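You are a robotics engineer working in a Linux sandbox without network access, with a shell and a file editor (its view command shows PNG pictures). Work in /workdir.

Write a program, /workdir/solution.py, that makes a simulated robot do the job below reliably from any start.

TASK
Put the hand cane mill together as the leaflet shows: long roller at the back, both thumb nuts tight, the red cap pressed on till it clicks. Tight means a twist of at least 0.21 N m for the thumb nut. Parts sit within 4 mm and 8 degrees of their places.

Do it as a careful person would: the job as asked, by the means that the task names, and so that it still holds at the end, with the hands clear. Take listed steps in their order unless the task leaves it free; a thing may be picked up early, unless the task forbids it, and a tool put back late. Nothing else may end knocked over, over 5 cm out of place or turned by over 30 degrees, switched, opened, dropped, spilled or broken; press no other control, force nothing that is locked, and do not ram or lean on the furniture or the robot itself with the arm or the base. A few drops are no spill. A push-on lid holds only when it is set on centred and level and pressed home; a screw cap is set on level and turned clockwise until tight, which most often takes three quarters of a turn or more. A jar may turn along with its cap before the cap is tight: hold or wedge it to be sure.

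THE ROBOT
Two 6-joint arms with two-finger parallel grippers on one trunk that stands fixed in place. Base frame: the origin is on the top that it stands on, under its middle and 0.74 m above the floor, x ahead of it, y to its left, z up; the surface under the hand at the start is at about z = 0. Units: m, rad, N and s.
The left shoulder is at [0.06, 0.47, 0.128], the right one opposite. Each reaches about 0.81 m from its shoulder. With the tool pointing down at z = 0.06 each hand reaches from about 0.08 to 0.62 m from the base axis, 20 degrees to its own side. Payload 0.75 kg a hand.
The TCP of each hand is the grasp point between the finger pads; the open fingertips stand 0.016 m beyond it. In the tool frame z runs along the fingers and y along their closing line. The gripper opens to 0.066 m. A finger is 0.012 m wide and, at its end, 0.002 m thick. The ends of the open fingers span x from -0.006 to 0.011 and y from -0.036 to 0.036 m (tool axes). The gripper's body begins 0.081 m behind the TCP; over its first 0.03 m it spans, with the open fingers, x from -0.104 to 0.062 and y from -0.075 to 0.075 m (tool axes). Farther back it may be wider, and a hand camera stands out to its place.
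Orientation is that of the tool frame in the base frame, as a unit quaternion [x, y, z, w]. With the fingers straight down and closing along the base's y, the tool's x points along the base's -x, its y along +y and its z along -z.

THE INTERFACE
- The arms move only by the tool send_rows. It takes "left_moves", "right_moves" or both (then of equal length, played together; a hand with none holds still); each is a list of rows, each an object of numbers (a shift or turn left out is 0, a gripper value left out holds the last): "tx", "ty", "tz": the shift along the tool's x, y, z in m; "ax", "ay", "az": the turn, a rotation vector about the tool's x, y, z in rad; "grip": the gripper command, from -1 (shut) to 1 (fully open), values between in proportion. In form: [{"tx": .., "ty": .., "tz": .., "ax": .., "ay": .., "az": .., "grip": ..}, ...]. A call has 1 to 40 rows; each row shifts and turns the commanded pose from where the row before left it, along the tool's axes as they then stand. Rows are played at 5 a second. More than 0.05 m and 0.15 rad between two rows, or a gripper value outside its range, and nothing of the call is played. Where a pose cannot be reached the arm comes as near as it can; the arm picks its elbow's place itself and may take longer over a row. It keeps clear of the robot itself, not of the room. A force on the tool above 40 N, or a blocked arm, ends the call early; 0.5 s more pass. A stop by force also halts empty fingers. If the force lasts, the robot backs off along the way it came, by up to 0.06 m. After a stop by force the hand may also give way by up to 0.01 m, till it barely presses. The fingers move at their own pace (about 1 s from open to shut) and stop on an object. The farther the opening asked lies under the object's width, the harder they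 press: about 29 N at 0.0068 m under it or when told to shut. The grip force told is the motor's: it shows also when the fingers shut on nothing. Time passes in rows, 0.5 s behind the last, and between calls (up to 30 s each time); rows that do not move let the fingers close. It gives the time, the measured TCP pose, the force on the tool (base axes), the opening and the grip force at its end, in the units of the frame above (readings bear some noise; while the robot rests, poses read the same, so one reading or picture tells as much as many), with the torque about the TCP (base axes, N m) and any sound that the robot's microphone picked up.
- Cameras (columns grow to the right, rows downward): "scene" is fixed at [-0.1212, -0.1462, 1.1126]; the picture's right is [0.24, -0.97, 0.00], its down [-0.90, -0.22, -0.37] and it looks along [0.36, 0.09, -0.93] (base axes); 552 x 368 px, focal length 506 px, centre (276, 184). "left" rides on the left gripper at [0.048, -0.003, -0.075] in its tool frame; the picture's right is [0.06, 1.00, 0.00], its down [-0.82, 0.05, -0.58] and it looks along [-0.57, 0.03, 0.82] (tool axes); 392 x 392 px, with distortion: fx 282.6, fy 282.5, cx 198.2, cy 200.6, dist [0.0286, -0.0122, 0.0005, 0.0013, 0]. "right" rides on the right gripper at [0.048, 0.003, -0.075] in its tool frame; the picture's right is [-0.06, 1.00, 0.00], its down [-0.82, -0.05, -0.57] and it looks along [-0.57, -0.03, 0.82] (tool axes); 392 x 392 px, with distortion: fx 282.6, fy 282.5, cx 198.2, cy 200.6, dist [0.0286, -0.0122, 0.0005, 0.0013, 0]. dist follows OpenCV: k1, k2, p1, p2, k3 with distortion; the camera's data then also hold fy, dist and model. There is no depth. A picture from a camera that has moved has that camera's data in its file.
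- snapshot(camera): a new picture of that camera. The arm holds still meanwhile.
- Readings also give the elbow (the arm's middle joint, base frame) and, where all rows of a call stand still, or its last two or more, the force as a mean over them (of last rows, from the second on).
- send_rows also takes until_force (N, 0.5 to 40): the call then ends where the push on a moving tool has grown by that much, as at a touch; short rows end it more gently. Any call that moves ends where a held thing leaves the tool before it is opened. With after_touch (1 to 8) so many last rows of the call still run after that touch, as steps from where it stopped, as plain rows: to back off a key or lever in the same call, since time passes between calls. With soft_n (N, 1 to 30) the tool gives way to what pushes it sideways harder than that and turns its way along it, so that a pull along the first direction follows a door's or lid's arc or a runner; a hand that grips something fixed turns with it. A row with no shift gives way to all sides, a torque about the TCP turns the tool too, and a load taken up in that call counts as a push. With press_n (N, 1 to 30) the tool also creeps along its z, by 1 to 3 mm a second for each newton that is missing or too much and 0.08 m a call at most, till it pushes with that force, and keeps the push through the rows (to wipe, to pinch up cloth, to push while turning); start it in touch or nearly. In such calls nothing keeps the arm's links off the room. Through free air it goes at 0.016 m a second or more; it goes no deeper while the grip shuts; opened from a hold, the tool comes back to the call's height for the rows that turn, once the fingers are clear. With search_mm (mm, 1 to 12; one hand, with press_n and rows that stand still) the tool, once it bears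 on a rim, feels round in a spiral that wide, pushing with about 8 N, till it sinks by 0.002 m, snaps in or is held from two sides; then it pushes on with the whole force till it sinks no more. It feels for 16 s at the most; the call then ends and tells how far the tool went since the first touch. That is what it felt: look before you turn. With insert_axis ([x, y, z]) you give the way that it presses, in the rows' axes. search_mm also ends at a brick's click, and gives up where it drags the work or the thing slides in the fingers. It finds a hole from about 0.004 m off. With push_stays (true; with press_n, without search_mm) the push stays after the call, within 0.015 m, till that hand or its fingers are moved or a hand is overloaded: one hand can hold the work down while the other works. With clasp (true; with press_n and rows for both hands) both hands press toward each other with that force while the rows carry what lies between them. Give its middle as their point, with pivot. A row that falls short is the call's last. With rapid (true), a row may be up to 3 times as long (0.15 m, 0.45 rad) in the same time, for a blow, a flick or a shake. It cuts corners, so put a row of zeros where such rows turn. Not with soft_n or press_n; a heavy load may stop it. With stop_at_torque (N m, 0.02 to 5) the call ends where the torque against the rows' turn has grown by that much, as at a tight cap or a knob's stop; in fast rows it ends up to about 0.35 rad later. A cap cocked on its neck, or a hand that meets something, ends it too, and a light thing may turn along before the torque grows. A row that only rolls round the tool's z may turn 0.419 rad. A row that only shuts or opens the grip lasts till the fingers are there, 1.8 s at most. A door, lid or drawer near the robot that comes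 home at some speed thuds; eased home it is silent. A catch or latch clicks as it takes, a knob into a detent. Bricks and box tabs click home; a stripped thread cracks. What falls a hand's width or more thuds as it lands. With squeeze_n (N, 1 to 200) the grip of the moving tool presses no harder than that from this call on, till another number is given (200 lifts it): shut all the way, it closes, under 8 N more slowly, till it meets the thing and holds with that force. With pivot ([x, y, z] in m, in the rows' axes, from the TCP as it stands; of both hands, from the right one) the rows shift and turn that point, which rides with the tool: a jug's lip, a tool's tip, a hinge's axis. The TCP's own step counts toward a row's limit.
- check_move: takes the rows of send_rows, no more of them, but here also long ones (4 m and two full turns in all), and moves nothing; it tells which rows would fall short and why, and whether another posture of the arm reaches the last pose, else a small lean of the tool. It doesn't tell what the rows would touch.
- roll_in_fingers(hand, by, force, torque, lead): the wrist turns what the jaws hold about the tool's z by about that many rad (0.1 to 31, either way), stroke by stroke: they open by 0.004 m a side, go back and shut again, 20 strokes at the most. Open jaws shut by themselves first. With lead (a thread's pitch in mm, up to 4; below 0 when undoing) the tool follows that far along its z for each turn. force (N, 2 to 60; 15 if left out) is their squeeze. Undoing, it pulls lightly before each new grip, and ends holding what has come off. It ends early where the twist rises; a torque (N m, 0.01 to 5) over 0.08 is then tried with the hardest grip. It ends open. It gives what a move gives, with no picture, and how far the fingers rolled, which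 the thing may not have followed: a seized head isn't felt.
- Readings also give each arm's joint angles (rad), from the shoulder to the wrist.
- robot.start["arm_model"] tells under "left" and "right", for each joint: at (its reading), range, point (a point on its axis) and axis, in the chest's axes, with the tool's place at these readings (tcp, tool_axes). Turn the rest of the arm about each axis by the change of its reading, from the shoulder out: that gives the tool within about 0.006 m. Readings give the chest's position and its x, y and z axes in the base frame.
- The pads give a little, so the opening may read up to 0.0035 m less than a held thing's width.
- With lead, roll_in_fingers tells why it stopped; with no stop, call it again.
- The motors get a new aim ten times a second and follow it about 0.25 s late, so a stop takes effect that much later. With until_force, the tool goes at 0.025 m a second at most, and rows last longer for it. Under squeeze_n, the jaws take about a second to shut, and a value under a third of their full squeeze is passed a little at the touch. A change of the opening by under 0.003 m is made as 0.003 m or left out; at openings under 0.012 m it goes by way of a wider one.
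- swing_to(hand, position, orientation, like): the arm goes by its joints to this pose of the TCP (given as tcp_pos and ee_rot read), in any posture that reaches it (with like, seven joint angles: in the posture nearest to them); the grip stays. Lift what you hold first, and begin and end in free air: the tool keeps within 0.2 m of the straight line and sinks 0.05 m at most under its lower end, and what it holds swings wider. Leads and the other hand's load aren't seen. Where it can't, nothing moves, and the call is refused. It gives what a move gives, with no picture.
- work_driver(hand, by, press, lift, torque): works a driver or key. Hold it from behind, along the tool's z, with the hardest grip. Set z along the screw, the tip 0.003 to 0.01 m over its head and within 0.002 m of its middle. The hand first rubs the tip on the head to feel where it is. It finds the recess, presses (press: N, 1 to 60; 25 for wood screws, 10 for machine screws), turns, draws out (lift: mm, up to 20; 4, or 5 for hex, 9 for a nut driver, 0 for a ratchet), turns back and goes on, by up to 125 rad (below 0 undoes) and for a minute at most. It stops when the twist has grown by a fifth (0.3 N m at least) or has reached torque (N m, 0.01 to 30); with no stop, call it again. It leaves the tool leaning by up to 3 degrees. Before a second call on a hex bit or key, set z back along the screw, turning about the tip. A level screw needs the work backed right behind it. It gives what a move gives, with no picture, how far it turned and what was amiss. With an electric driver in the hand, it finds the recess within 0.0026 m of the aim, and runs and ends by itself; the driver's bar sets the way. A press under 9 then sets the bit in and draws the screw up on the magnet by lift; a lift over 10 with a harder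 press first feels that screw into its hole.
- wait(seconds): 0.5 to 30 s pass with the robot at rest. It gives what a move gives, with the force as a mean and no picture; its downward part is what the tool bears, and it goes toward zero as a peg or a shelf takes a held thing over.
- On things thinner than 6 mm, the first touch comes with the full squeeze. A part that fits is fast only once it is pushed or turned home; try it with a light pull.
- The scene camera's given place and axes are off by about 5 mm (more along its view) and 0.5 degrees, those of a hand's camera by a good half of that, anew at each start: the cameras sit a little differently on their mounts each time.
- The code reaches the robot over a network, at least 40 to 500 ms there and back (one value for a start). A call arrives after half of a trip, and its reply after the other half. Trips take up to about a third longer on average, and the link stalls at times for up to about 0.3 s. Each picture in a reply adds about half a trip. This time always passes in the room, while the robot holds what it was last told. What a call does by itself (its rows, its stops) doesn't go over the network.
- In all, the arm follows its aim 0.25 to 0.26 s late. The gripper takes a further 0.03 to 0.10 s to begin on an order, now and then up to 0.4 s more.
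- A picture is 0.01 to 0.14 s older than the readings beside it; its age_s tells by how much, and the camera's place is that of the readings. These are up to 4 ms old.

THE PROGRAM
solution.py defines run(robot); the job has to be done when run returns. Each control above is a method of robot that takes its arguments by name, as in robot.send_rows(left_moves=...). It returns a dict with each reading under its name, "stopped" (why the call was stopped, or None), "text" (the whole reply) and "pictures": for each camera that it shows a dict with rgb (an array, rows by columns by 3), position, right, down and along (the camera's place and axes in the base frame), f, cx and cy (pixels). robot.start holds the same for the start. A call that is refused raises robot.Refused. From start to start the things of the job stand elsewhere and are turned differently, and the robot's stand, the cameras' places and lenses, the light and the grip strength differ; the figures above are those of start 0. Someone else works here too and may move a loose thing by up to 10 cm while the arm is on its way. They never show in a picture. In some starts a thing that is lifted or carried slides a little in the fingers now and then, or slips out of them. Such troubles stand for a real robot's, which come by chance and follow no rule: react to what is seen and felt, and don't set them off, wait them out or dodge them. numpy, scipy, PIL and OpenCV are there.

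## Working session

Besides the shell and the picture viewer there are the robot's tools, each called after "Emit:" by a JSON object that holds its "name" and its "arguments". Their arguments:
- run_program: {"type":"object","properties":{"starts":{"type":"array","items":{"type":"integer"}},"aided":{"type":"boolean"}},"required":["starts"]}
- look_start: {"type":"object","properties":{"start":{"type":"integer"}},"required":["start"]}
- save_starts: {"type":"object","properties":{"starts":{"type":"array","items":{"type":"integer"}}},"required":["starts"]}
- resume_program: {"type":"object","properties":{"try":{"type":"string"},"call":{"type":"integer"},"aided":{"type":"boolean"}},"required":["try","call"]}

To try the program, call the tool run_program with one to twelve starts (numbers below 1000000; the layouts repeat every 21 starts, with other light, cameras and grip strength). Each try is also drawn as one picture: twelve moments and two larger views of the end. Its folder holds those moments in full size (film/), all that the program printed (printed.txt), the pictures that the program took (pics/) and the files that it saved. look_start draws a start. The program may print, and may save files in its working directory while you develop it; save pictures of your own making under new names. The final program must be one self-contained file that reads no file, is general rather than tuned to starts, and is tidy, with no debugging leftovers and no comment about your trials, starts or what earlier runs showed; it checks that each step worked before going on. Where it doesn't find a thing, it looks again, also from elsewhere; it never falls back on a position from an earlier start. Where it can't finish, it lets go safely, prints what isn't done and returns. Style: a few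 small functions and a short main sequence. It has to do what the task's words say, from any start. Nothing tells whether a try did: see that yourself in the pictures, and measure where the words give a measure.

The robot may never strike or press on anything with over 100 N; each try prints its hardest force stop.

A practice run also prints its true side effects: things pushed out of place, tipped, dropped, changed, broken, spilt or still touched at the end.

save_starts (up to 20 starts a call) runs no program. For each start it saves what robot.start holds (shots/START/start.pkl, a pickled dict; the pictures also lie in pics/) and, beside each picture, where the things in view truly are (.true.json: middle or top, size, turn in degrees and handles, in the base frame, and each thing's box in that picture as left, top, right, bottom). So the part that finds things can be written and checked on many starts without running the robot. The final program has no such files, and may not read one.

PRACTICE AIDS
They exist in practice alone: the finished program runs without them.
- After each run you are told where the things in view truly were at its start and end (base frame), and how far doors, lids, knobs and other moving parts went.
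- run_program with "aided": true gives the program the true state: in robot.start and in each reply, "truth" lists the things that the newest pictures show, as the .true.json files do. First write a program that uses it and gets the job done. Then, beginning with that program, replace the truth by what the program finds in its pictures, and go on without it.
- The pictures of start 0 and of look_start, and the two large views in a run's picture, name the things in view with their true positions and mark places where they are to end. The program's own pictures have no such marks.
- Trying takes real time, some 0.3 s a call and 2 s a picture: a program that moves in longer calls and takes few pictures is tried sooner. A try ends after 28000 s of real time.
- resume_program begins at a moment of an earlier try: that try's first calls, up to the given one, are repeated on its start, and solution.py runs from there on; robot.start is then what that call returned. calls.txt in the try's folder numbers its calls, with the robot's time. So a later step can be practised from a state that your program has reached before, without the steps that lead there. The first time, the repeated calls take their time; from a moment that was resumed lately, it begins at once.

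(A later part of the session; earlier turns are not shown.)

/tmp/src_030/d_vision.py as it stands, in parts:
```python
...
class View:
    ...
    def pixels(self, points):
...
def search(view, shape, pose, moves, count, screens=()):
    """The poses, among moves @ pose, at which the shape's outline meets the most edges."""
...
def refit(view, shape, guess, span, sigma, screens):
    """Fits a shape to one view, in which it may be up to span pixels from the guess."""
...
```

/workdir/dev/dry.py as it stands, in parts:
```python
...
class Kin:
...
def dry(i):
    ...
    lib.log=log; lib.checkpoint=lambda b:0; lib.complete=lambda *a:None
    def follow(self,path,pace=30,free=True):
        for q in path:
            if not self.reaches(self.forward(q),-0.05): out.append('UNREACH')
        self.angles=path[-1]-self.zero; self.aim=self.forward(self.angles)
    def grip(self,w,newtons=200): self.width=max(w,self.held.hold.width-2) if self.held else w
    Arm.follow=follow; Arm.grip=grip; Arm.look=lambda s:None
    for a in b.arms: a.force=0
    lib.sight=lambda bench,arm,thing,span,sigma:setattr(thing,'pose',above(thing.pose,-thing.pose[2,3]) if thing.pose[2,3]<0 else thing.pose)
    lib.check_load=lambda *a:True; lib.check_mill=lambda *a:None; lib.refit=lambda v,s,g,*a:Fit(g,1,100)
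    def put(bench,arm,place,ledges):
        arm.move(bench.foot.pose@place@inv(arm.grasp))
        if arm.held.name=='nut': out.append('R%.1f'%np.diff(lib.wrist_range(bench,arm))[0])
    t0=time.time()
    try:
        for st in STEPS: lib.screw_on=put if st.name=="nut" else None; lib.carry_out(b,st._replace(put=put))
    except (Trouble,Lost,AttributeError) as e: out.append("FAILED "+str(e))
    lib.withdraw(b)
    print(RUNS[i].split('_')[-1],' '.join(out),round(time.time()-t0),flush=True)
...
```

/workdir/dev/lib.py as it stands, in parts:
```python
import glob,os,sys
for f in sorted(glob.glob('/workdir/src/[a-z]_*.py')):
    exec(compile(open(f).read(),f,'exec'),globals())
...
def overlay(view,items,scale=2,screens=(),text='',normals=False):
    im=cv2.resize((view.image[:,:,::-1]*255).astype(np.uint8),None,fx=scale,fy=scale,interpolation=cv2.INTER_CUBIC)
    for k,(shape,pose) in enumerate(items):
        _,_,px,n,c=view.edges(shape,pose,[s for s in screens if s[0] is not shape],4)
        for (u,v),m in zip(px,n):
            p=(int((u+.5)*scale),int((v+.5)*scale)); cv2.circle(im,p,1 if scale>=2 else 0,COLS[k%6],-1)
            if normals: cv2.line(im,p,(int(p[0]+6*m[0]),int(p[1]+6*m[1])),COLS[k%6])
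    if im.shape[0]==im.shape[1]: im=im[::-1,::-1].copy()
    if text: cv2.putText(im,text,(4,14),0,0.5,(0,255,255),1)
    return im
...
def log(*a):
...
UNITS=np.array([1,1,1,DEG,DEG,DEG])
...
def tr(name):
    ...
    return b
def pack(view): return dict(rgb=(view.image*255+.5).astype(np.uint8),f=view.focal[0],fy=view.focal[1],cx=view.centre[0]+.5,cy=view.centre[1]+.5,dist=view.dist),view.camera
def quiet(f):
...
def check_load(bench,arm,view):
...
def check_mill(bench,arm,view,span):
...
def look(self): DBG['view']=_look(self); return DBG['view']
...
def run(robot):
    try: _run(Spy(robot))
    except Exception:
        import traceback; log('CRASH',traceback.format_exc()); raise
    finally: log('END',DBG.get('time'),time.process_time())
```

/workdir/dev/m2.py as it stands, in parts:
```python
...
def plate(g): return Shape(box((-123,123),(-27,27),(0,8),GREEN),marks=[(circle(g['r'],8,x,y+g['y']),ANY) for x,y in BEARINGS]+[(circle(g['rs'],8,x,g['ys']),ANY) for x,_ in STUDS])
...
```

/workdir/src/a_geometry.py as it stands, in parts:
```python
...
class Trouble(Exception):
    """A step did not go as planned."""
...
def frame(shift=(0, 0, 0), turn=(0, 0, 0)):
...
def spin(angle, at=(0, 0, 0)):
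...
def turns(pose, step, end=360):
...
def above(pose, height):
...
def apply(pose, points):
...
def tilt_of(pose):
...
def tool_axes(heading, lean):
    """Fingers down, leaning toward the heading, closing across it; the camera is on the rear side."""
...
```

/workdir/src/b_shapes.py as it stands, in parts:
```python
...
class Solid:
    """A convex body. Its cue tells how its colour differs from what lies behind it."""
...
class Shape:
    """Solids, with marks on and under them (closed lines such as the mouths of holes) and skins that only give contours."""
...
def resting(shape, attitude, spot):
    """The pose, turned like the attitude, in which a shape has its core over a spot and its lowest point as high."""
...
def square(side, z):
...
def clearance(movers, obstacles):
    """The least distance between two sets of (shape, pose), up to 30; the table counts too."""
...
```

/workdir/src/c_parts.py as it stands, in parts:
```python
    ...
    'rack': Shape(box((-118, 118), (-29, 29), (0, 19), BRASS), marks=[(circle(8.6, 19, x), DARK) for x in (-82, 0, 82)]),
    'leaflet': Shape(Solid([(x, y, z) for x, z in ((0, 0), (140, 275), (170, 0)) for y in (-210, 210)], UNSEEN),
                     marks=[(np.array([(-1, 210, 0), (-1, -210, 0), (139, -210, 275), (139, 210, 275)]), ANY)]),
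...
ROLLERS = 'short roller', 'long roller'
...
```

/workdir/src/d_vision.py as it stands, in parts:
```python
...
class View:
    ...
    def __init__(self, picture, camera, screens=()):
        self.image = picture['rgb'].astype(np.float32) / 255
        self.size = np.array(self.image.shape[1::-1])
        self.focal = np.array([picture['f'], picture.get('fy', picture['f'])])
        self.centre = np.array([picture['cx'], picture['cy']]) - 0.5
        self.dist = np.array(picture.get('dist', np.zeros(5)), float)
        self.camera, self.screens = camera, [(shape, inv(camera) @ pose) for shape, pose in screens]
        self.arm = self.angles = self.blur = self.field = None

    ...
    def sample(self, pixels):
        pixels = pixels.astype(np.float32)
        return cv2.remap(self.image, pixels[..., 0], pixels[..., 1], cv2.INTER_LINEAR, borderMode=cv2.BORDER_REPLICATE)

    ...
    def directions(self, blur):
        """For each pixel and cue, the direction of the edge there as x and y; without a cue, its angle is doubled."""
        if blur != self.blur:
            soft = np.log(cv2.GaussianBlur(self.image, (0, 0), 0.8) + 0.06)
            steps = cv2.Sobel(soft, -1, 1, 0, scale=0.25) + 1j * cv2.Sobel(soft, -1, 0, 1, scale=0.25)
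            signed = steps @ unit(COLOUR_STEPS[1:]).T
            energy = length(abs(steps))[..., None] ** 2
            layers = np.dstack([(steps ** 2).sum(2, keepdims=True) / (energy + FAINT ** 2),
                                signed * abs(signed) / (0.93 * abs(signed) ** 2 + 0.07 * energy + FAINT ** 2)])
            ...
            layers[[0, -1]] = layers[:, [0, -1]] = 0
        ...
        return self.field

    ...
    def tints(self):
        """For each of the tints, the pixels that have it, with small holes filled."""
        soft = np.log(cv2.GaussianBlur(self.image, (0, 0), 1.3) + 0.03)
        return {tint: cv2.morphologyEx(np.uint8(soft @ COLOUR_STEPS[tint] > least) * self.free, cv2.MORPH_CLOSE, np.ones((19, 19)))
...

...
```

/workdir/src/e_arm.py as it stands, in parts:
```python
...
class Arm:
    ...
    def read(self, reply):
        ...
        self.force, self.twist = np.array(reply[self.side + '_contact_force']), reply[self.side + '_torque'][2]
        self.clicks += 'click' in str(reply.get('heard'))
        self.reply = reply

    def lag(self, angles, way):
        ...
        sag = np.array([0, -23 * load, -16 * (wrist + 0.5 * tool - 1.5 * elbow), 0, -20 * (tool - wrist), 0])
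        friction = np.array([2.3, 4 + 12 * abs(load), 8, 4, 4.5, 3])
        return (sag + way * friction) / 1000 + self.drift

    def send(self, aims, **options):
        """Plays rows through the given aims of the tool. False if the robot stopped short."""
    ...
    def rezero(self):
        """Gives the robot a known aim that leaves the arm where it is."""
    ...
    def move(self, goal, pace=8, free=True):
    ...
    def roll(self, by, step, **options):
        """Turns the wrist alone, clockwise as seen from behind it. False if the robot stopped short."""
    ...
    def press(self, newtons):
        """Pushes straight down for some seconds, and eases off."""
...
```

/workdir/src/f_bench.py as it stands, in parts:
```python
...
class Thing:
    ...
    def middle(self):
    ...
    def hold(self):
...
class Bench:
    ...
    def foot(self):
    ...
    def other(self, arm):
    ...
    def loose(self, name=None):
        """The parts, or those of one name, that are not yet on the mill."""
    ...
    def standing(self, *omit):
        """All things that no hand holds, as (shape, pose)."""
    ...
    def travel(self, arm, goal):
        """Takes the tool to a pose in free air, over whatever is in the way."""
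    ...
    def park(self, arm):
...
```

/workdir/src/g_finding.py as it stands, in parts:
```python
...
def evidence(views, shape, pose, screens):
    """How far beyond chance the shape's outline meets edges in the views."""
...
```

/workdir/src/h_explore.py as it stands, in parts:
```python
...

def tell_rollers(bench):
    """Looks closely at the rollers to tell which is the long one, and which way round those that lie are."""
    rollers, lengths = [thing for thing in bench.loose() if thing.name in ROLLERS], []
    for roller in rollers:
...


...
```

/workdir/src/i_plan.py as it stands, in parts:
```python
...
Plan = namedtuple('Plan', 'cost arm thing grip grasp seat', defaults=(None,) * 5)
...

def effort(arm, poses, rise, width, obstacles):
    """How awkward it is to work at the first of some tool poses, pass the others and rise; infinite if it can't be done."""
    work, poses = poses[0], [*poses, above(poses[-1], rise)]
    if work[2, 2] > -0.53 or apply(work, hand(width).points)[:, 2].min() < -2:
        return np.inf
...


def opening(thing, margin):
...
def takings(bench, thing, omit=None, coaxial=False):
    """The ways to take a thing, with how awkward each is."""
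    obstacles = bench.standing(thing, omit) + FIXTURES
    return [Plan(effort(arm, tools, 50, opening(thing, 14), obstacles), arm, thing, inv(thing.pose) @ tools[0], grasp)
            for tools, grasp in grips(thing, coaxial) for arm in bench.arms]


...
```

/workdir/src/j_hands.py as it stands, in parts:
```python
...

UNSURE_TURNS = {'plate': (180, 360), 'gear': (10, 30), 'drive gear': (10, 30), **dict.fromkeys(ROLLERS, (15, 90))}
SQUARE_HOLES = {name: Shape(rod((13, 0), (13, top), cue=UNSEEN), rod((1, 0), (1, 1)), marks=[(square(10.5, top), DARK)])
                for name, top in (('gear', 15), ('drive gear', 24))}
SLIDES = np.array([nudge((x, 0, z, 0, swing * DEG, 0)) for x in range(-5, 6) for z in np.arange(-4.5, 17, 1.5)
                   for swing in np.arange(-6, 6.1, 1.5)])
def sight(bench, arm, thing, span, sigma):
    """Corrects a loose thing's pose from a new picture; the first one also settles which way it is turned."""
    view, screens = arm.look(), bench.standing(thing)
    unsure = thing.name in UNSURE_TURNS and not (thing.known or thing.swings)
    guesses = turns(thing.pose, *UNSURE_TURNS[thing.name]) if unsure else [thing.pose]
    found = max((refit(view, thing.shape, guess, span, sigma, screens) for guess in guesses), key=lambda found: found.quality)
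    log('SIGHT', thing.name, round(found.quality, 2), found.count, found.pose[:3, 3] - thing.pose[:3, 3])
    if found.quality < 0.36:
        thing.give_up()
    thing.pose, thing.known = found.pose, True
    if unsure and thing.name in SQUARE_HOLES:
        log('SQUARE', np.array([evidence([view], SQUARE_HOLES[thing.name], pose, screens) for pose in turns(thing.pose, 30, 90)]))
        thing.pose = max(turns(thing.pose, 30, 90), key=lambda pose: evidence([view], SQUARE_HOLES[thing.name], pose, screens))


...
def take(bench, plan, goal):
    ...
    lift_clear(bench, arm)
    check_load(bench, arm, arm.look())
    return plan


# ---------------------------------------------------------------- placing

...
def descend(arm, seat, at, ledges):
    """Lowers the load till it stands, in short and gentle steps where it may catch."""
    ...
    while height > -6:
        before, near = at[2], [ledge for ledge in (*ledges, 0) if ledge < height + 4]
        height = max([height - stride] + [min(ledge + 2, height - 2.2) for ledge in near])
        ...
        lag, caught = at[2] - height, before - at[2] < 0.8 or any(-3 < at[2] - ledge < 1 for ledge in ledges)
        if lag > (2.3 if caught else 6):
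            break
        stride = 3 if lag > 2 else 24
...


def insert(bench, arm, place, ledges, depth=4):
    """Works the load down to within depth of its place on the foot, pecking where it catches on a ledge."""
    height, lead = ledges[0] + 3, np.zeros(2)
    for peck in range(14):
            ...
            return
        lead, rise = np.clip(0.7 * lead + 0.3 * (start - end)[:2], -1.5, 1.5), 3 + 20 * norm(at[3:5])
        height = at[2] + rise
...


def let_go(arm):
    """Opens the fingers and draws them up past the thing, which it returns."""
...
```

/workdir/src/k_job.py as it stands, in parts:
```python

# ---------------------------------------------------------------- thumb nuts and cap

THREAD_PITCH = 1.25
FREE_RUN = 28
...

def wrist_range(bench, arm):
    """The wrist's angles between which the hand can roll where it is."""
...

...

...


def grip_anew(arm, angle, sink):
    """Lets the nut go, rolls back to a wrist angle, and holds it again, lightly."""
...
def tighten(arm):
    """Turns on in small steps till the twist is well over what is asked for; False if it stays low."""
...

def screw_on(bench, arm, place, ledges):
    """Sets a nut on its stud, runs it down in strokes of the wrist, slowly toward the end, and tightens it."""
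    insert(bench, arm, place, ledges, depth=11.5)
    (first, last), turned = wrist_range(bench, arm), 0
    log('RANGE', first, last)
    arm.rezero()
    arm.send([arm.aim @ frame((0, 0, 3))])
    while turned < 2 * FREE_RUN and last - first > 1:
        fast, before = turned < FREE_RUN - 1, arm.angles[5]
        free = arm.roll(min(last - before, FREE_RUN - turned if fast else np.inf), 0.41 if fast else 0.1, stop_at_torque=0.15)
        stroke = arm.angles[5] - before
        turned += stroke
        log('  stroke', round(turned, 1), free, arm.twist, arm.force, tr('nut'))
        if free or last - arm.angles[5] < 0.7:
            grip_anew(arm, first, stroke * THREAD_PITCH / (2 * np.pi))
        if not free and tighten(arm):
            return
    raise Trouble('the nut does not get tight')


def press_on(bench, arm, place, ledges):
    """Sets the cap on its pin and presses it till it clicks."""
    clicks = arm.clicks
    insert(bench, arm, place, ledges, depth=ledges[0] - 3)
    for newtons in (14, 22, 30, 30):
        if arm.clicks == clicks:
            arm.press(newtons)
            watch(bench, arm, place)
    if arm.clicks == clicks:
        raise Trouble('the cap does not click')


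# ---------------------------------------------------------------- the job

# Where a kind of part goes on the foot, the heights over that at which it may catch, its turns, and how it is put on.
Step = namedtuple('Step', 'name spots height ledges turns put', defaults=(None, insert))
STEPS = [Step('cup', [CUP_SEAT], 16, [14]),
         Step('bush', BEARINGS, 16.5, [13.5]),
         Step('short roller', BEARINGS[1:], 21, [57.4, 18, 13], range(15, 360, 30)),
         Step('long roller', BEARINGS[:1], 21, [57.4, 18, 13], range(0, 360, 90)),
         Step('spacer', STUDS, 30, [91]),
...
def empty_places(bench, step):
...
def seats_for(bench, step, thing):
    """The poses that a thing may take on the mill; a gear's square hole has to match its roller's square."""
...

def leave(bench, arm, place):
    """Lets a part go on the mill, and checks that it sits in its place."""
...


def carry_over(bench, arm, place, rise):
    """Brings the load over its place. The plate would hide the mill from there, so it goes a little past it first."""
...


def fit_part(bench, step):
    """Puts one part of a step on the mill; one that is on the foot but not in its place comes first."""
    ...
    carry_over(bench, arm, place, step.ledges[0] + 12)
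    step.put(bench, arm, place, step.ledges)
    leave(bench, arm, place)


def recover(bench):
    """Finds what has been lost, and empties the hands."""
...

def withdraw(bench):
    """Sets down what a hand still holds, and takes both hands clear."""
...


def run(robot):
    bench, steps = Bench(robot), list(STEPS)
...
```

```bash
cd /workdir; cp -r src /tmp/src_031; python3 - <<'E'
import re
def sub(f,a,b,n=1):
    s=open('src/'+f).read(); assert s.count(a)>=1,(f,a); open('src/'+f,'w').write(s.replace(a,b) if n==0 else s.replace(a,b,n))
# memory
sub('d_vision.py',"self.image = picture['rgb'].astype(np.float32) / 255","self.image = picture['rgb'].astype(np.uint8)")
sub('d_vision.py',"return cv2.remap(self.image, pixels[..., 0], pixels[..., 1], cv2.INTER_LINEAR, borderMode=cv2.BORDER_REPLICATE)",
 "return cv2.remap(self.image, pixels[..., 0], pixels[..., 1], cv2.INTER_LINEAR, borderMode=cv2.BORDER_REPLICATE) / np.float32(255)\n\n    def softened(self, blur):\n        return cv2.GaussianBlur(self.image / np.float32(255), (0, 0), blur)")
sub('d_vision.py',"np.log(cv2.GaussianBlur(self.image, (0, 0), 0.8) + 0.06)","np.log(self.softened(0.8) + 0.06)")
sub('d_vision.py',"np.log(cv2.GaussianBlur(self.image, (0, 0), 1.3) + 0.03)","np.log(self.softened(1.3) + 0.03)")
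# arm
sub('e_arm.py',"friction = np.array([2.3, 4 + 12 * abs(load), 8, 4, 4.5, 3])","friction = np.array([2.3, 4 + 12 * abs(load), 7.3, 2.3, 3.8, 2])")
sub('e_arm.py',"self.clicks += 'click' in str(reply.get('heard'))","self.clicks += any(sound in str(reply.get('heard')) for sound in ('click', 'snap'))")
# parts
sub('c_parts.py',"    'leaflet': Shape(","    'plate rest': Shape(box((-95, 95), (-38, 38), (0, 8))),\n    'leaflet': Shape(")
sub('h_explore.py',"    tell_rollers(bench)\n    bench.things +=","    tell_rollers(bench)\n    bench.things += [Thing('plate rest', above(plate.pose, -plate.bottom)) for plate in bench.loose('plate')]\n    bench.things +=")
# sight
sub('j_hands.py','''UNSURE_TURNS = {'plate': (180, 360), 'gear': (10, 30), 'drive gear': (10, 30), **dict.fromkeys(ROLLERS, (15, 90))}
SQUARE_HOLES = {name: Shape(rod((13, 0), (13, top), cue=UNSEEN), rod((1, 0), (1, 1)), marks=[(square(10.5, top), DARK)])
                for name, top in (('gear', 15), ('drive gear', 24))}
''','''def square_hole(top):
    return Shape(rod((13, 0), (13, top), cue=UNSEEN), rod((1, 0), (1, 1)), marks=[(square(10.5, top), DARK)])


def square_end(top):
    corners = [(np.array([corner, corner * [1, 1, 0] + [0, 0, 88]]), ANY) for corner in square(10, top - 1)]
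    return Shape(Solid(np.r_[square(9.9, 87), square(9.9, top - 1), square(8, top)]), marks=[(square(9, top), ANY), *corners])


# The turns to try, as step and end in degrees: first for a part's outline, then for its square alone.
UNSURE_TURNS = {'plate': (180, 360), 'gear': (10, 30), 'drive gear': (10, 30)}
SQUARES = {'gear': (square_hole(15), 30), 'drive gear': (square_hole(24), 30),
           'short roller': (square_end(104), 5), 'long roller': (square_end(128.5), 5)}
''')
sub('j_hands.py','''    view, screens = arm.look(), bench.standing(thing)
    unsure = thing.name in UNSURE_TURNS and not (thing.known or thing.swings)
    guesses = turns(thing.pose, *UNSURE_TURNS[thing.name]) if unsure else [thing.pose]
''','''    view, screens, unsure = arm.look(), bench.standing(thing), not (thing.known or thing.swings)
    guesses = turns(thing.pose, *UNSURE_TURNS[thing.name]) if unsure and thing.name in UNSURE_TURNS else [thing.pose]
''')
sub('j_hands.py',"if found.quality < 0.36:","if found.quality < (0.3 if thing.name in ROLLERS else 0.36):")
sub('j_hands.py','''    if unsure and thing.name in SQUARE_HOLES:
        log('SQUARE', np.array([evidence([view], SQUARE_HOLES[thing.name], pose, screens) for pose in turns(thing.pose, 30, 90)]))
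        thing.pose = max(turns(thing.pose, 30, 90), key=lambda pose: evidence([view], SQUARE_HOLES[thing.name], pose, screens))
''','''    if unsure and thing.name in SQUARES:
        shape, step = SQUARES[thing.name]
        log('SQUARE', np.array([evidence([view], shape, pose, screens) for pose in turns(thing.pose, step, 90)]).round(1))
        thing.pose = max(turns(thing.pose, step, 90), key=lambda pose: evidence([view], shape, pose, screens))
''')
sub('j_hands.py','''    check_load(bench, arm, arm.look())
    return plan
''','''    check_load(bench, arm, arm.look())
    if thing.name in ROLLERS and arm.width > thing.hold.width + 1:
        raise Trouble('the fingers hold the roller by its corners')
    return plan
''')
# descend
sub('j_hands.py',"before, near = at[2], [ledge for ledge in (*ledges, 0) if ledge < height + 4]","before, near = at[2], [0] + [ledge for ledge in ledges if ledge < height + 4]")
sub('j_hands.py',"        if lag > (2.3 if caught else 6):\n","        if lag > 6 or caught and (lag > 2.3 or lag > 1.3 and arm.force[2] > 8):\n")
sub('j_hands.py',"height, lead = ledges[0] + 3, np.zeros(2)","height, lead = ledges[0] + 4, np.zeros(2)")
sub('j_hands.py',"rise = np.clip(0.7 * lead + 0.3 * (start - end)[:2], -1.5, 1.5), 3 + 20","rise = np.clip(0.7 * lead + 0.3 * (start - end)[:2], -1.5, 1.5), 3.5 + 20")
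E
sed -i 's/(view.image\[:,:,::-1\]\*255).astype(np.uint8)/view.image[:,:,::-1].copy()/; s/rgb=(view.image\*255+.5).astype(np.uint8)/rgb=view.image/' dev/lib.py; grep -n "image" dev/lib.py dev/sv.py src/*.py | cut -c1-160
```

```text
dev/lib.py:15:    im=cv2.resize(view.image[:,:,::-1].copy(),None,fx=scale,fy=scale,interpolation=cv2.INTER_CUBIC)
dev/lib.py:91:def pack(view): return dict(rgb=view.image,f=view.focal[0],fy=view.focal[1],cx=view.centre[0]+.5,cy=view.centre[1]+.5,dist=view.dist),view.camera
src/d_vision.py:18:        self.image = picture['rgb'].astype(np.uint8)
src/d_vision.py:19:        self.size = np.array(self.image.shape[1::-1])
src/d_vision.py:65:        return cv2.remap(self.image, pixels[..., 0], pixels[..., 1], cv2.INTER_LINEAR, borderMode=cv2.BORDER_REPLICATE) / np.float32(255)
src/d_vision.py:68:        return cv2.GaussianBlur(self.image / np.float32(255), (0, 0), blur)
```

```bash
cd /workdir; python3 - <<'E'
s=open('src/k_job.py').read()
a=s.index('def screw_on('); b=s.index('# ---------------------------------------------------------------- the job')
s=s[:a]+'''def screw_on(bench, arm, place, ledges):
    """Sets a nut on its stud, runs it down in strokes of the wrist, slowly toward the end, and tightens it."""
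    insert(bench, arm, place, ledges, depth=11.5)
    (first, last), turned = wrist_range(bench, arm), 0
    log('RANGE', first, last)
    arm.rezero()
    arm.send([arm.aim @ frame((0, 0, 3))])
    while turned < 2 * FREE_RUN and last - first > 1:
        fast, before = turned < FREE_RUN - 1, arm.angles[5]
        free = arm.roll(min(last - before, FREE_RUN - turned if fast else np.inf), 0.41 if fast else 0.1, stop_at_torque=0.15)
        stroke = arm.angles[5] - before
        turned += stroke
        log('  stroke', round(turned, 1), free, arm.twist, arm.force, tr('nut'))
        if free or last - arm.angles[5] < 0.7:
            grip_anew(arm, first, stroke * THREAD_PITCH / (2 * np.pi))
        if not free and tighten(arm):
            if turned < FREE_RUN / 2:
                print('A nut is tight before it is down on the plate.')
            return let_go(arm)
    raise Trouble('the nut does not get tight')


def pressing_pose(bench, arm, top, omit):
    """The handiest tool pose that has the ends of the shut fingers on a point."""
    poses = [frame(top) @ tool_axes(heading * DEG, lean) @ frame((-3.2 - 4 * np.sign(lean), 0, -FINGER[0][4]))
             for heading in range(0, 360, 15) for lean in LEANS]
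    return min(poses, key=lambda pose: effort(arm, [pose], 22, 0, bench.standing(omit) + FIXTURES))


def press_on(bench, arm, place, ledges):
    """Sets the cap on its pin, and presses on it with shut fingers till it clicks."""
    clicks = arm.clicks
    insert(bench, arm, place, ledges, depth=7.5)
    cap = let_go(arm)
    arm.grip(0)
    touch = inv(bench.foot.pose) @ pressing_pose(bench, arm, apply(bench.foot.pose @ place, (0, 0, cap.shape.height + 2)), cap)
    bench.travel(arm, above(bench.foot.pose @ touch, 20))
    for newtons in (18, 24, 28, 30):
        if arm.clicks == clicks:
            check_mill(bench, arm, arm.look(), 10)
            arm.move(above(bench.foot.pose @ touch, 8), 4)
            arm.move(bench.foot.pose @ touch, 2, free=False)
            arm.press(newtons)
            arm.move(above(bench.foot.pose @ touch, 20), 4, free=False)
            log('  cap', tr('cap'))
    if arm.clicks == clicks:
        raise Trouble('the cap does not click')
    return cap


'''+s[b:]
a=s.index('def leave('); b=s.index('def carry_over(')
s=s[:a]+s[b:]
s=s.replace('''# ---------------------------------------------------------------- thumb nuts and cap
''','''# ---------------------------------------------------------------- putting parts on
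''').replace('''def wrist_range(''','''def slip_on(bench, arm, place, ledges):
    """Lowers a part into its place, lets it go, and checks that it sits there."""
    insert(bench, arm, place, ledges)
    thing = let_go(arm)
    view = arm.look()
    check_mill(bench, arm, view, 10)
    seat = bench.foot.pose @ place
    found = refit(view, thing.shape, seat, 8, (1.5, 1.5, 2, .02, .02, .06), bench.standing(thing))
    thing.pose, miss = found.pose, gap(seat, found.pose)
    log('RESULT', thing.name, round(found.quality, 2), miss / UNITS, tr(thing.name))
    if found.quality < 0.25 or norm(miss[:3]) > 3.5 or norm(miss[3:5]) > 5 * DEG:
        raise Trouble('the %s does not sit in its place' % thing.name)
    return thing


def wrist_range(''').replace("defaults=(None, insert)","defaults=(None, slip_on)")
s=s.replace('''    step.put(bench, arm, place, step.ledges)
    leave(bench, arm, place)
''','''    thing = step.put(bench, arm, place, step.ledges)
    thing.pose, thing.fitted = bench.foot.pose @ place, True
''')
a=s.index('def withdraw('); b=s.index('def run(')
s=s[:a]+'''def release(arm):
    """Lowers the load till it stands on whatever is under it, and lets it go."""
    seat = resting(arm.held.shape, arm.load, apply(arm.load, arm.held.shape.core) * [1, 1, 0])
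    with suppress(Trouble):
        descend(arm, seat, (arm.load - seat)[:3, 3], range(0, 150, 5))
    let_go(arm)


def withdraw(bench):
    """Sets down what a hand still holds, and takes both hands clear."""
    for arm in bench.arms:
        for action in (partial(put_aside, bench), release):
            with suppress(Trouble, bench.robot.Refused):
                if arm.held:
                    action(arm)
    for arm in bench.arms:
        with suppress(Trouble, bench.robot.Refused):
            bench.park(arm)


'''+s[b:]
open('src/k_job.py','w').write(s)
s=open('dev/dry.py').read()
s=s.replace("""        if arm.held.name=='nut': out.append('R%.1f'%np.diff(lib.wrist_range(bench,arm))[0])
""","""        if arm.held.name=='nut': out.append('R%.1f'%np.diff(lib.wrist_range(bench,arm))[0])
        t=lib.let_go(arm)
        if t.name=='cap':
            t0=time.time(); P=lib.pressing_pose(bench,arm,apply(t.pose,(0,0,19)),t); arm.grip(0); bench.travel(arm,above(P,20)); out.append('P%.0f/%.1fs'%(180-tilt_of(P)/DEG,time.time()-t0))
        return t
""")
open('dev/dry.py','w').write(s)
E
cd dev; export OMP_NUM_THREADS=1 OPENBLAS_NUM_THREADS=1; (python3 dry.py 0 2 4 & python3 dry.py 3 5 6; wait) 2>&1 | cut -c1-420
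```

```text
start0 cu:r14/36 bu:r11/0 bu:r12/12 bu:l16/24 sh:l8/24 [SHIFT gear] ge:r6/0 sh:r9/24 lo:l11/36 sp:r6/0 sp:l6/12 pl:r8/0 nu:r7/0 R5.5 nu:r14/0 R5.5 dr:r5/0 ge:r10/0 ge:r11/0 cr:r7/0 ca:l17/36 P45/0.1s 14
start5 cu:l7/0 bu:l9/0 bu:l9/0 bu:l13/12 sh:l2/0 sh:l6/12 lo:l8/24 sp:l4/0 sp:l10/24 pl:r8/0 nu:r7/0 R5.5 [SHIFT nut] nu:r7/0 nu:l9/0 R5.5 dr:r6/0 ge:r10/0 ge:r17/36 cr:r7/0 ca:l11/12 P12/0.2s 17
start8 cu:l13/24 bu:r10/0 bu:l14/24 bu:l16/36 sh:l7/24 sh:l12/45 lo:l9/36 sp:r4/0 sp:r6/12 pl:r8/0 nu:r7/0 R5.5 nu:r7/0 R5.5 dr:r5/0 ge:r10/0 ge:r10/0 cr:r11/12 ca:l16/36 P36/0.1s 12
start3 cu:l7/0 bu:l9/0 bu:l9/0 bu:l12/12 sh:l6/12 [SHIFT spacer] sp:l3/0 sh:l7/24 lo:l6/12 sp:l4/0 sp:r4/0 pl:r8/0 nu:r7/0 R5.5 nu:r11/0 R5.5 dr:r5/0 ge:r10/0 ge:r10/0 cr:r6/0 ca:l11/12 P12/0.2s 17
start10 cu:l7/0 bu:l9/0 bu:l9/0 bu:l9/0 sh:l2/0 sh:l7/24 lo:l4/0 sp:l4/0 sp:l8/12 pl:r12/12 nu:r7/0 R5.5 [SHIFT nut] nu:r7/0 nu:l9/0 R5.5 dr:r9/24 ge:r11/0 ge:l12/0 cr:r12/24 ca:l8/0 P0/0.3s 17
start7 cu:l8/0 bu:l9/0 bu:l9/0 bu:l13/12 sh:l3/0 sh:l4/0 lo:l3/0 sp:l4/0 sp:l18/50 pl:r17/36 nu:r13/0 R5.5 [SHIFT nut] nu:r5/0 nu:l7/0 R5.5 dr:l11/36 ge:l12/12 [SHIFT gear] ge:r7/0 ge:l10/0 cr:r15/45 ca:l8/0 P0/0.3s 15
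```

```bash
cd /workdir; python3 - <<'E'
s=open('src/k_job.py').read()
a=s.index('def pressing_pose('); b=s.index('# ---------------------------------------------------------------- the job')
s=s[:a]+'''def plan_press(bench, thing, top):
    """The handiest arm and tool pose for putting the ends of the shut fingers on a point of a thing."""
    obstacles = bench.standing(thing) + FIXTURES
    poses = [frame(top) @ tool_axes(heading * DEG, lean) @ frame((-3.2 - 4 * np.sign(lean), 0, -FINGER[0][4]))
             for heading in range(0, 360, 15) for lean in LEANS]
    return min(itertools.product(bench.arms, poses), key=lambda pair: effort(pair[0], [pair[1]], 22, 0, obstacles))


def press_on(bench, arm, place, ledges):
    """Sets the cap on its pin, and presses on it with shut fingers till it clicks."""
    insert(bench, arm, place, ledges, depth=7.5)
    cap = let_go(arm)
    arm, pose = plan_press(bench, cap, apply(bench.foot.pose @ place, (0, 0, cap.shape.height + 2)))
    touch, clicks = inv(bench.foot.pose) @ pose, arm.clicks
    bench.park(bench.other(arm))
    arm.grip(0)
    bench.travel(arm, above(pose, 20))
    for newtons in (18, 24, 28, 30):
        check_mill(bench, arm, arm.look(), 20)
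        arm.move(above(bench.foot.pose @ touch, 9), 4)
        arm.move(bench.foot.pose @ touch, 2, free=False)
        arm.press(newtons)
        arm.move(above(arm.pose, 22), 4, free=False)
        log('  cap', tr('cap'))
        if arm.clicks > clicks:
            return cap
    raise Trouble('the cap does not click')


'''+s[b:]
open('src/k_job.py','w').write(s)
s=open('dev/dry.py').read()
s=s.replace("P=lib.pressing_pose(bench,arm,apply(t.pose,(0,0,19)),t); arm.grip(0)","arm,P=lib.plan_press(bench,t,apply(t.pose,(0,0,19))); bench.park(bench.other(arm)); arm.grip(0)")
open('dev/dry.py','w').write(s)
E
cd dev; export OMP_NUM_THREADS=1 OPENBLAS_NUM_THREADS=1; (python3 dry.py 0 7 8 9 & python3 dry.py 5 10 11; wait) 2>&1 | grep -o "^start[0-9]*\|ca:.*" | paste - - ; cat > dry4.py <<'E'
"""one fallen part: python3 dry4.py layout name tilt x y yaw"""
import dry
from dry import *
_carry=lib.carry_out
i,name,tilt,x,y,yaw=int(sys.argv[1]),sys.argv[2],*map(float,sys.argv[3:7])
def carry(b,st):
    if st.name!=name:
        for t,p in zip(b.loose(st.name),lib.empty_places(b,st)): t.pose=next(lib.seats_for(b,st,t)); t.fitted=True
        return
    for t,p in list(zip(b.loose(st.name),lib.empty_places(b,st)))[1:]: t.pose=b.foot.pose@p; t.fitted=True
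    t=b.loose(name)[0]; t.pose=resting(t.shape,spin(yaw*DEG)@frame(turn=(0,tilt*DEG,0)),np.array([x,y,0]))
    _so=lib.stopover
    def so(bench,thing,stops,goal,limit):
        t0=time.time(); r=_so(bench,thing,stops,goal,limit); print('  stopover',len(stops),limit,bool(r),'tilt',round(tilt_of(thing.pose)/DEG),thing.middle,round(time.time()-t0)); return r
    lib.stopover=so
    try: lib.recover(b); lib.fit_part(b,st)
    finally: lib.stopover=_so
lib.carry_out=carry
dry(i)
E
timeout 500 python3 dry4.py 2 bush 180 300 -100 0 2>&1 | cut -c1-300
```

```text
start8	ca:l16/36 P0/0.4s 14
start0	ca:l17/36 P0/0.4s 16
start19	ca:l12/12 P0/0.4s 18
start13	ca:l16/36 P0/0.5s 21
start20	ca:l16/24 P0/0.5s 20
start17	ca:l14/24 P12/0.3s 16
start18	ca:l11/12 P0/0.5s 17
  stopover 12 inf False tilt 180 [ 300.  -100.     4.5] 6
  stopover 40 inf True tilt 180 [ 300.  -100.     4.5] 5
start3 [SHIFT bush] bu:l13/135 bu:r19/41 14
```

```bash
cd /workdir/dev; export OMP_NUM_THREADS=1 OPENBLAS_NUM_THREADS=1; cat > dry5.py <<'E'
"""fallen parts, one per run: python3 dry5.py first last"""
import dry
from dry import *
CASES=[(n,t) for n,T in FALLEN.items() for t in T[1:]]
def case(k):
    rng=np.random.default_rng(k); name,tilt=CASES[k%len(CASES)]; i=int(rng.choice([0,2,3,4,5,6,7,8,9,10,11]))
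    def carry(b,st):
        if st.name!=name:
            if STEPS.index(next(s for s in STEPS if s.name==st.name))<[s.name for s in STEPS].index(name):
                for t,p in zip(b.loose(st.name),lib.empty_places(b,st)): t.pose=next(lib.seats_for(b,st,t)); t.fitted=True
            return
        for t,p in list(zip(b.loose(st.name),lib.empty_places(b,st)))[1:]: t.pose=b.foot.pose@p; t.fitted=True
        t=b.loose(name)[0]
        for _ in range(500):
            u=rng.uniform(); spot=np.r_[(u*t.middle+(1-u)*b.foot.middle)[:2]+rng.normal(0,50,2),0]
            P=resting(t.shape,spin(rng.uniform(0,6.28))@frame(turn=(0,tilt*DEG,0)),spot)
            if clearance([(t.shape,above(P,10))],b.standing(t)+FIXTURES)>3: break
        t.pose=P; lib.log('TROUBLE',f'<{k} L{i} {name} {tilt} {spot[:2].round()}>')
        lib.fit_part(b,st)
    lib.carry_out=carry
    dry(i)
for k in range(int(sys.argv[1]),int(sys.argv[2]),int(sys.argv[3]) if len(sys.argv)>3 else 1): case(k)
E
(timeout 560 python3 dry5.py 0 36 2 > /tmp/d5a.txt 2>&1 & timeout 560 python3 dry5.py 1 36 2 > /tmp/d5b.txt 2>&1; wait); cat /tmp/d5a.txt /tmp/d5b.txt | sed 's/^start[0-9]* .TROUBLE //' | cut -c1-220 | sort -t'<' -k2 -n
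```

```text
<0 L10 cup 90 [ 87. 172.]>] cu:r17/54 1
<1 L6 cup 180 [ 79. 213.]>] [SHIFT cup] cu:l12/135 cu:l19/54 25
<2 L10 bush 69 [264. -57.]>] bu:r17/24 1
<3 L9 bush 90 [319.  97.]>] [SHIFT bush] bu:l16/54 bu:r9/0 7
<4 L8 bush 180 [504. 169.]>] [SHIFT bush] bu:l16/135 bu:r20/36 17
<5 L8 nut 90 [ 343. -163.]>] [SHIFT nut] nu:r19/54 nu:r10/0 R5.5 3
<6 L5 nut 180 [ 139. -196.]>] [SHIFT nut] nu:r20/135 [SHIFT nut] nu:l15/36 nu:l7/0 R5.5 29
<7 L11 cap 90 [241. 127.]>] [SHIFT cap] ca:l5/90 FAILED no way to take the cap to its place 5
<8 L8 cap 180 [ 74. 332.]>] [SHIFT cap] ca:l19/144 FAILED no way to take the cap to its place 6
<9 L5 gear 90 [ 367. -239.]>] [SHIFT gear] ge:r14/45 ge:r10/0 2
<10 L9 gear 180 [  84. -319.]>] [SHIFT gear] ge:r13/144 ge:r18/45 6
<11 L2 drive gear 90 [ 297. -126.]>] dr:l14/41 1
<12 L7 drive gear 180 [ 369. -191.]>] [SHIFT drive gear] dr:r13/135 dr:r17/54 12
<13 L10 spacer 90 [506. 322.]>] sp:l17/54 1
<14 L2 short roller 90 [298.  17.]>] sh:l6/0 0
<15 L11 long roller 90 [321. 114.]>] lo:l12/24 0
<16 L6 crank 90 [ 211. -282.]>] [SHIFT crank] cr:r13/45 cr:l9/0 2
<17 L9 crank -90 [ 224. -148.]>] [SHIFT crank] cr:r6/90 [SHIFT crank] cr:r14/45 cr:l7/0 13
<18 L10 cup 90 [117. 158.]>] [SHIFT cup] cu:l7/90 cu:r17/50 11
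<19 L7 cup 180 [110.  85.]>] [SHIFT cup] cu:l14/144 cu:r16/36 40
<20 L10 bush 69 [383.  56.]>] bu:l16/41 1
<21 L4 bush 90 [259. 464.]>] [SHIFT bush] bu:l14/54 bu:l14/24 8
<22 L9 bush 180 [599. 406.]>] [SHIFT bush] bu:l14/144 bu:r20/54 15
<23 L0 nut 90 [ 206. -455.]>] [SHIFT nut] nu:r20/90 [SHIFT nut] nu:l14/36 nu:r7/0 R5.5 9
<24 L5 nut 180 [ 322. -301.]>] [SHIFT nut] nu:r20/135 [SHIFT nut] nu:l15/36 nu:l7/0 R5.5 24
<25 L6 cap 90 [223. 487.]>] [SHIFT cap] ca:l12/90 FAILED no way to take the cap to its place 11
<26 L10 cap 180 [109. 255.]>] [SHIFT cap] ca:l14/144 FAILED no way to take the cap to its place 27
<27 L0 gear 90 [ 330. -185.]>] ge:r18/36 1
<28 L8 gear 180 [ 186. -324.]>] [SHIFT gear] ge:r14/135 [SHIFT gear] ge:l14/41 ge:r12/12 14
<29 L11 drive gear 90 [ 333. -155.]>] dr:r13/41 1
<30 L2 drive gear 180 [256. -69.]>] [SHIFT drive gear] dr:r12/135 dr:l13/45 7
<31 L7 spacer 90 [122. -21.]>] sp:l17/45 1
<32 L10 short roller 90 [260. 325.]>] sh:l2/0 0
<33 L10 long roller 90 [344. 195.]>] lo:l15/36 1
<34 L0 crank 90 [ 432. -274.]>] [SHIFT crank] cr:r17/45 cr:r7/0 5
<35 L2 crank -90 [ 223. -329.]>] cr:r14/45 0
```

```bash
cd /workdir/dev; export OMP_NUM_THREADS=1 OPENBLAS_NUM_THREADS=1; cat > /tmp/dbg7.py <<'E'
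import sys; sys.path.insert(0,'/workdir/dev'); sys.argv=['x','0','0']
import dry5,lib
from dry5 import *
_pm=lib.plan_move
def pm(b,t,g):
    r=_pm(b,t,g); print('   pm tilt',round(tilt_of(t.pose)/DEG),t.middle.round(),'->',round(r.cost,1),r.arm and (r.arm.side,r.seat[:3,3].round(),round(tilt_of(r.seat)/DEG),round(180-tilt_of(r.grasp)/DEG)),len(list(g.seats(t)))); return r
lib.plan_move=pm
case(7)
E
python3 /tmp/dbg7.py 2>&1 | cut -c1-160 | uniq | awk 'NR<6 || (NR>12 && NR<70)'
```

```text
   pm tilt 90 [241. 127.  10.] -> inf None 24
   pm tilt 90 [241. 127.  10.] -> 14.7 ('left', array([92., 20., 10.]), 90, 90) 24
   pm tilt 90 [100.  20.  10.] -> inf None 72
   pm tilt 90 [241. 127.  10.] -> 20.5 ('left', array([94., 14., 10.]), 90, 70) 24
   pm tilt 90 [100.  20.  10.] -> inf None 72
   pm tilt 90 [320.   0.  10.] -> inf None 72
   pm tilt 90 [241. 127.  10.] -> 6.1 ('left', array([314.,  -6.,  10.]), 90, 90) 24
   pm tilt 90 [320.   0.  10.] -> 15.1 ('left', array([160.,  80.,   0.]), 0, 45) 72
   pm tilt 90 [241. 127.  10.] -> 5.4 ('left', array([320.,  -8.,  10.]), 90, 90) 24
   pm tilt 90 [320.   0.  10.] -> 13.9 ('left', array([160.,  80.,   0.]), 0, 36) 72
   pm tilt 90 [241. 127.  10.] -> 5.4 ('left', array([320.,  -8.,  10.]), 90, 90) 24
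   pm tilt 90 [320.   0.   3.] -> inf None 24
start20 [TROUBLE <7 L11 cap 90 [241. 127.]>] [SHIFT cap] ca:l5/90 FAILED no way to take the cap to its place 6
```

```bash
cd /workdir; python3 - <<'E'
def sub(f,a,b):
    s=open(f).read(); assert s.count(a)==1,(f,a); open(f,'w').write(s.replace(a,b))
sub('src/i_plan.py',"def effort(arm, poses, rise, width, obstacles):","def effort(arm, poses, rise, width, obstacles, floor=0):")
sub('src/i_plan.py',"[:, 2].min() < -2:","[:, 2].min() < floor - 2:")
sub('src/i_plan.py',"""    obstacles = bench.standing(thing, omit) + FIXTURES
    return [Plan(effort(arm, tools, 50, opening(thing, 14), obstacles), arm,""","""    obstacles, floor = bench.standing(thing, omit) + FIXTURES, min(thing.bottom, 2)
    return [Plan(effort(arm, tools, 50, opening(thing, 14), obstacles, floor), arm,""")
sub('dev/dry.py',"above(thing.pose,-thing.pose[2,3]) if thing.pose[2,3]<0 else thing.pose","above(thing.pose,-thing.bottom) if thing.bottom<0 else thing.pose")
E
cat > dev/build.py <<'E'
import glob,re,ast
s='\n'.join(open(f).read().rstrip('\n')+'\n' for f in sorted(glob.glob('/workdir/src/[a-z]_*.py')))
s=re.sub(r'(?m)^ *log\(.*\n','',s)
s=re.sub(r'\n{4,}','\n\n\n',s)
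ast.parse(s)
assert not re.search(r'\b(UNITS|tr|checkpoint|log)\b',s.replace('np.log','')),'leftover'
open('/workdir/solution.py','w').write(s); print(len(s.split('\n')),'lines')
E
cat > dev/stub.sh <<'E'
printf "import sys; sys.path.insert(0,'/workdir/dev')\nfrom lib import run\n" > /workdir/solution.py
E
python3 dev/build.py; python3 -m pyflakes solution.py 2>&1 | head; cp solution.py /tmp/built.py; sh dev/stub.sh
cd dev; export OMP_NUM_THREADS=1 OPENBLAS_NUM_THREADS=1; (python3 dry5.py 7 62 18 & python3 dry5.py 8 63 18; wait) 2>&1 | cut -c1-200; sed -i "s/finally: log('END',DBG.get('time'),time.process_time())/finally:\n        import resource; log('END',DBG.get('time'),time.process_time(),resource.getrusage(0).ru_maxrss\/\/1024,'MB')/" lib.py; tail -4 lib.py; free -m; df -h /workdir | tail -1; du -sh ../runs/031_start3
```

```text
1866 lines
python3.13: No module named pyflakes
start20 [TROUBLE <7 L11 cap 90 [241. 127.]>] [SHIFT cap] ca:l5/90 ca:l18/45 P0/0.6s 5
start17 [TROUBLE <8 L8 cap 180 [ 74. 332.]>] [SHIFT cap] ca:l19/144 ca:r18/36 P12/0.4s 7
start10 [TROUBLE <25 L6 cap 90 [223. 487.]>] [SHIFT cap] ca:l12/90 ca:r17/45 P0/0.5s 10
start10 [TROUBLE <43 L6 cap 90 [261. 264.]>] ca:l18/45 P0/0.6s 1
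start8 [TROUBLE <61 L5 cap 90 [177. 152.]>] ca:l17/45 P0/0.5s 1
start19 [TROUBLE <26 L10 cap 180 [109. 255.]>] [SHIFT cap] ca:l14/144 ca:r18/45 P0/0.5s 26
start17 [TROUBLE <44 L8 cap 180 [153. 256.]>] [SHIFT cap] ca:l19/135 ca:r18/54 P12/0.4s 19
start8 [TROUBLE <62 L5 cap 180 [183. 174.]>] FAILED no way to take the cap to its place 19
    except Exception:
        import traceback; log('CRASH',traceback.format_exc()); raise
    finally:
        import resource; log('END',DBG.get('time'),time.process_time(),resource.getrusage(0).ru_maxrss//1024,'MB')
               total        used        free      shared  buff/cache   available
Mem:            3984         352        3354          13         506        3632
Swap:              0           0           0
/dev/vda        252G  3.3G   78G   4% /
265M	../runs/031_start3
```

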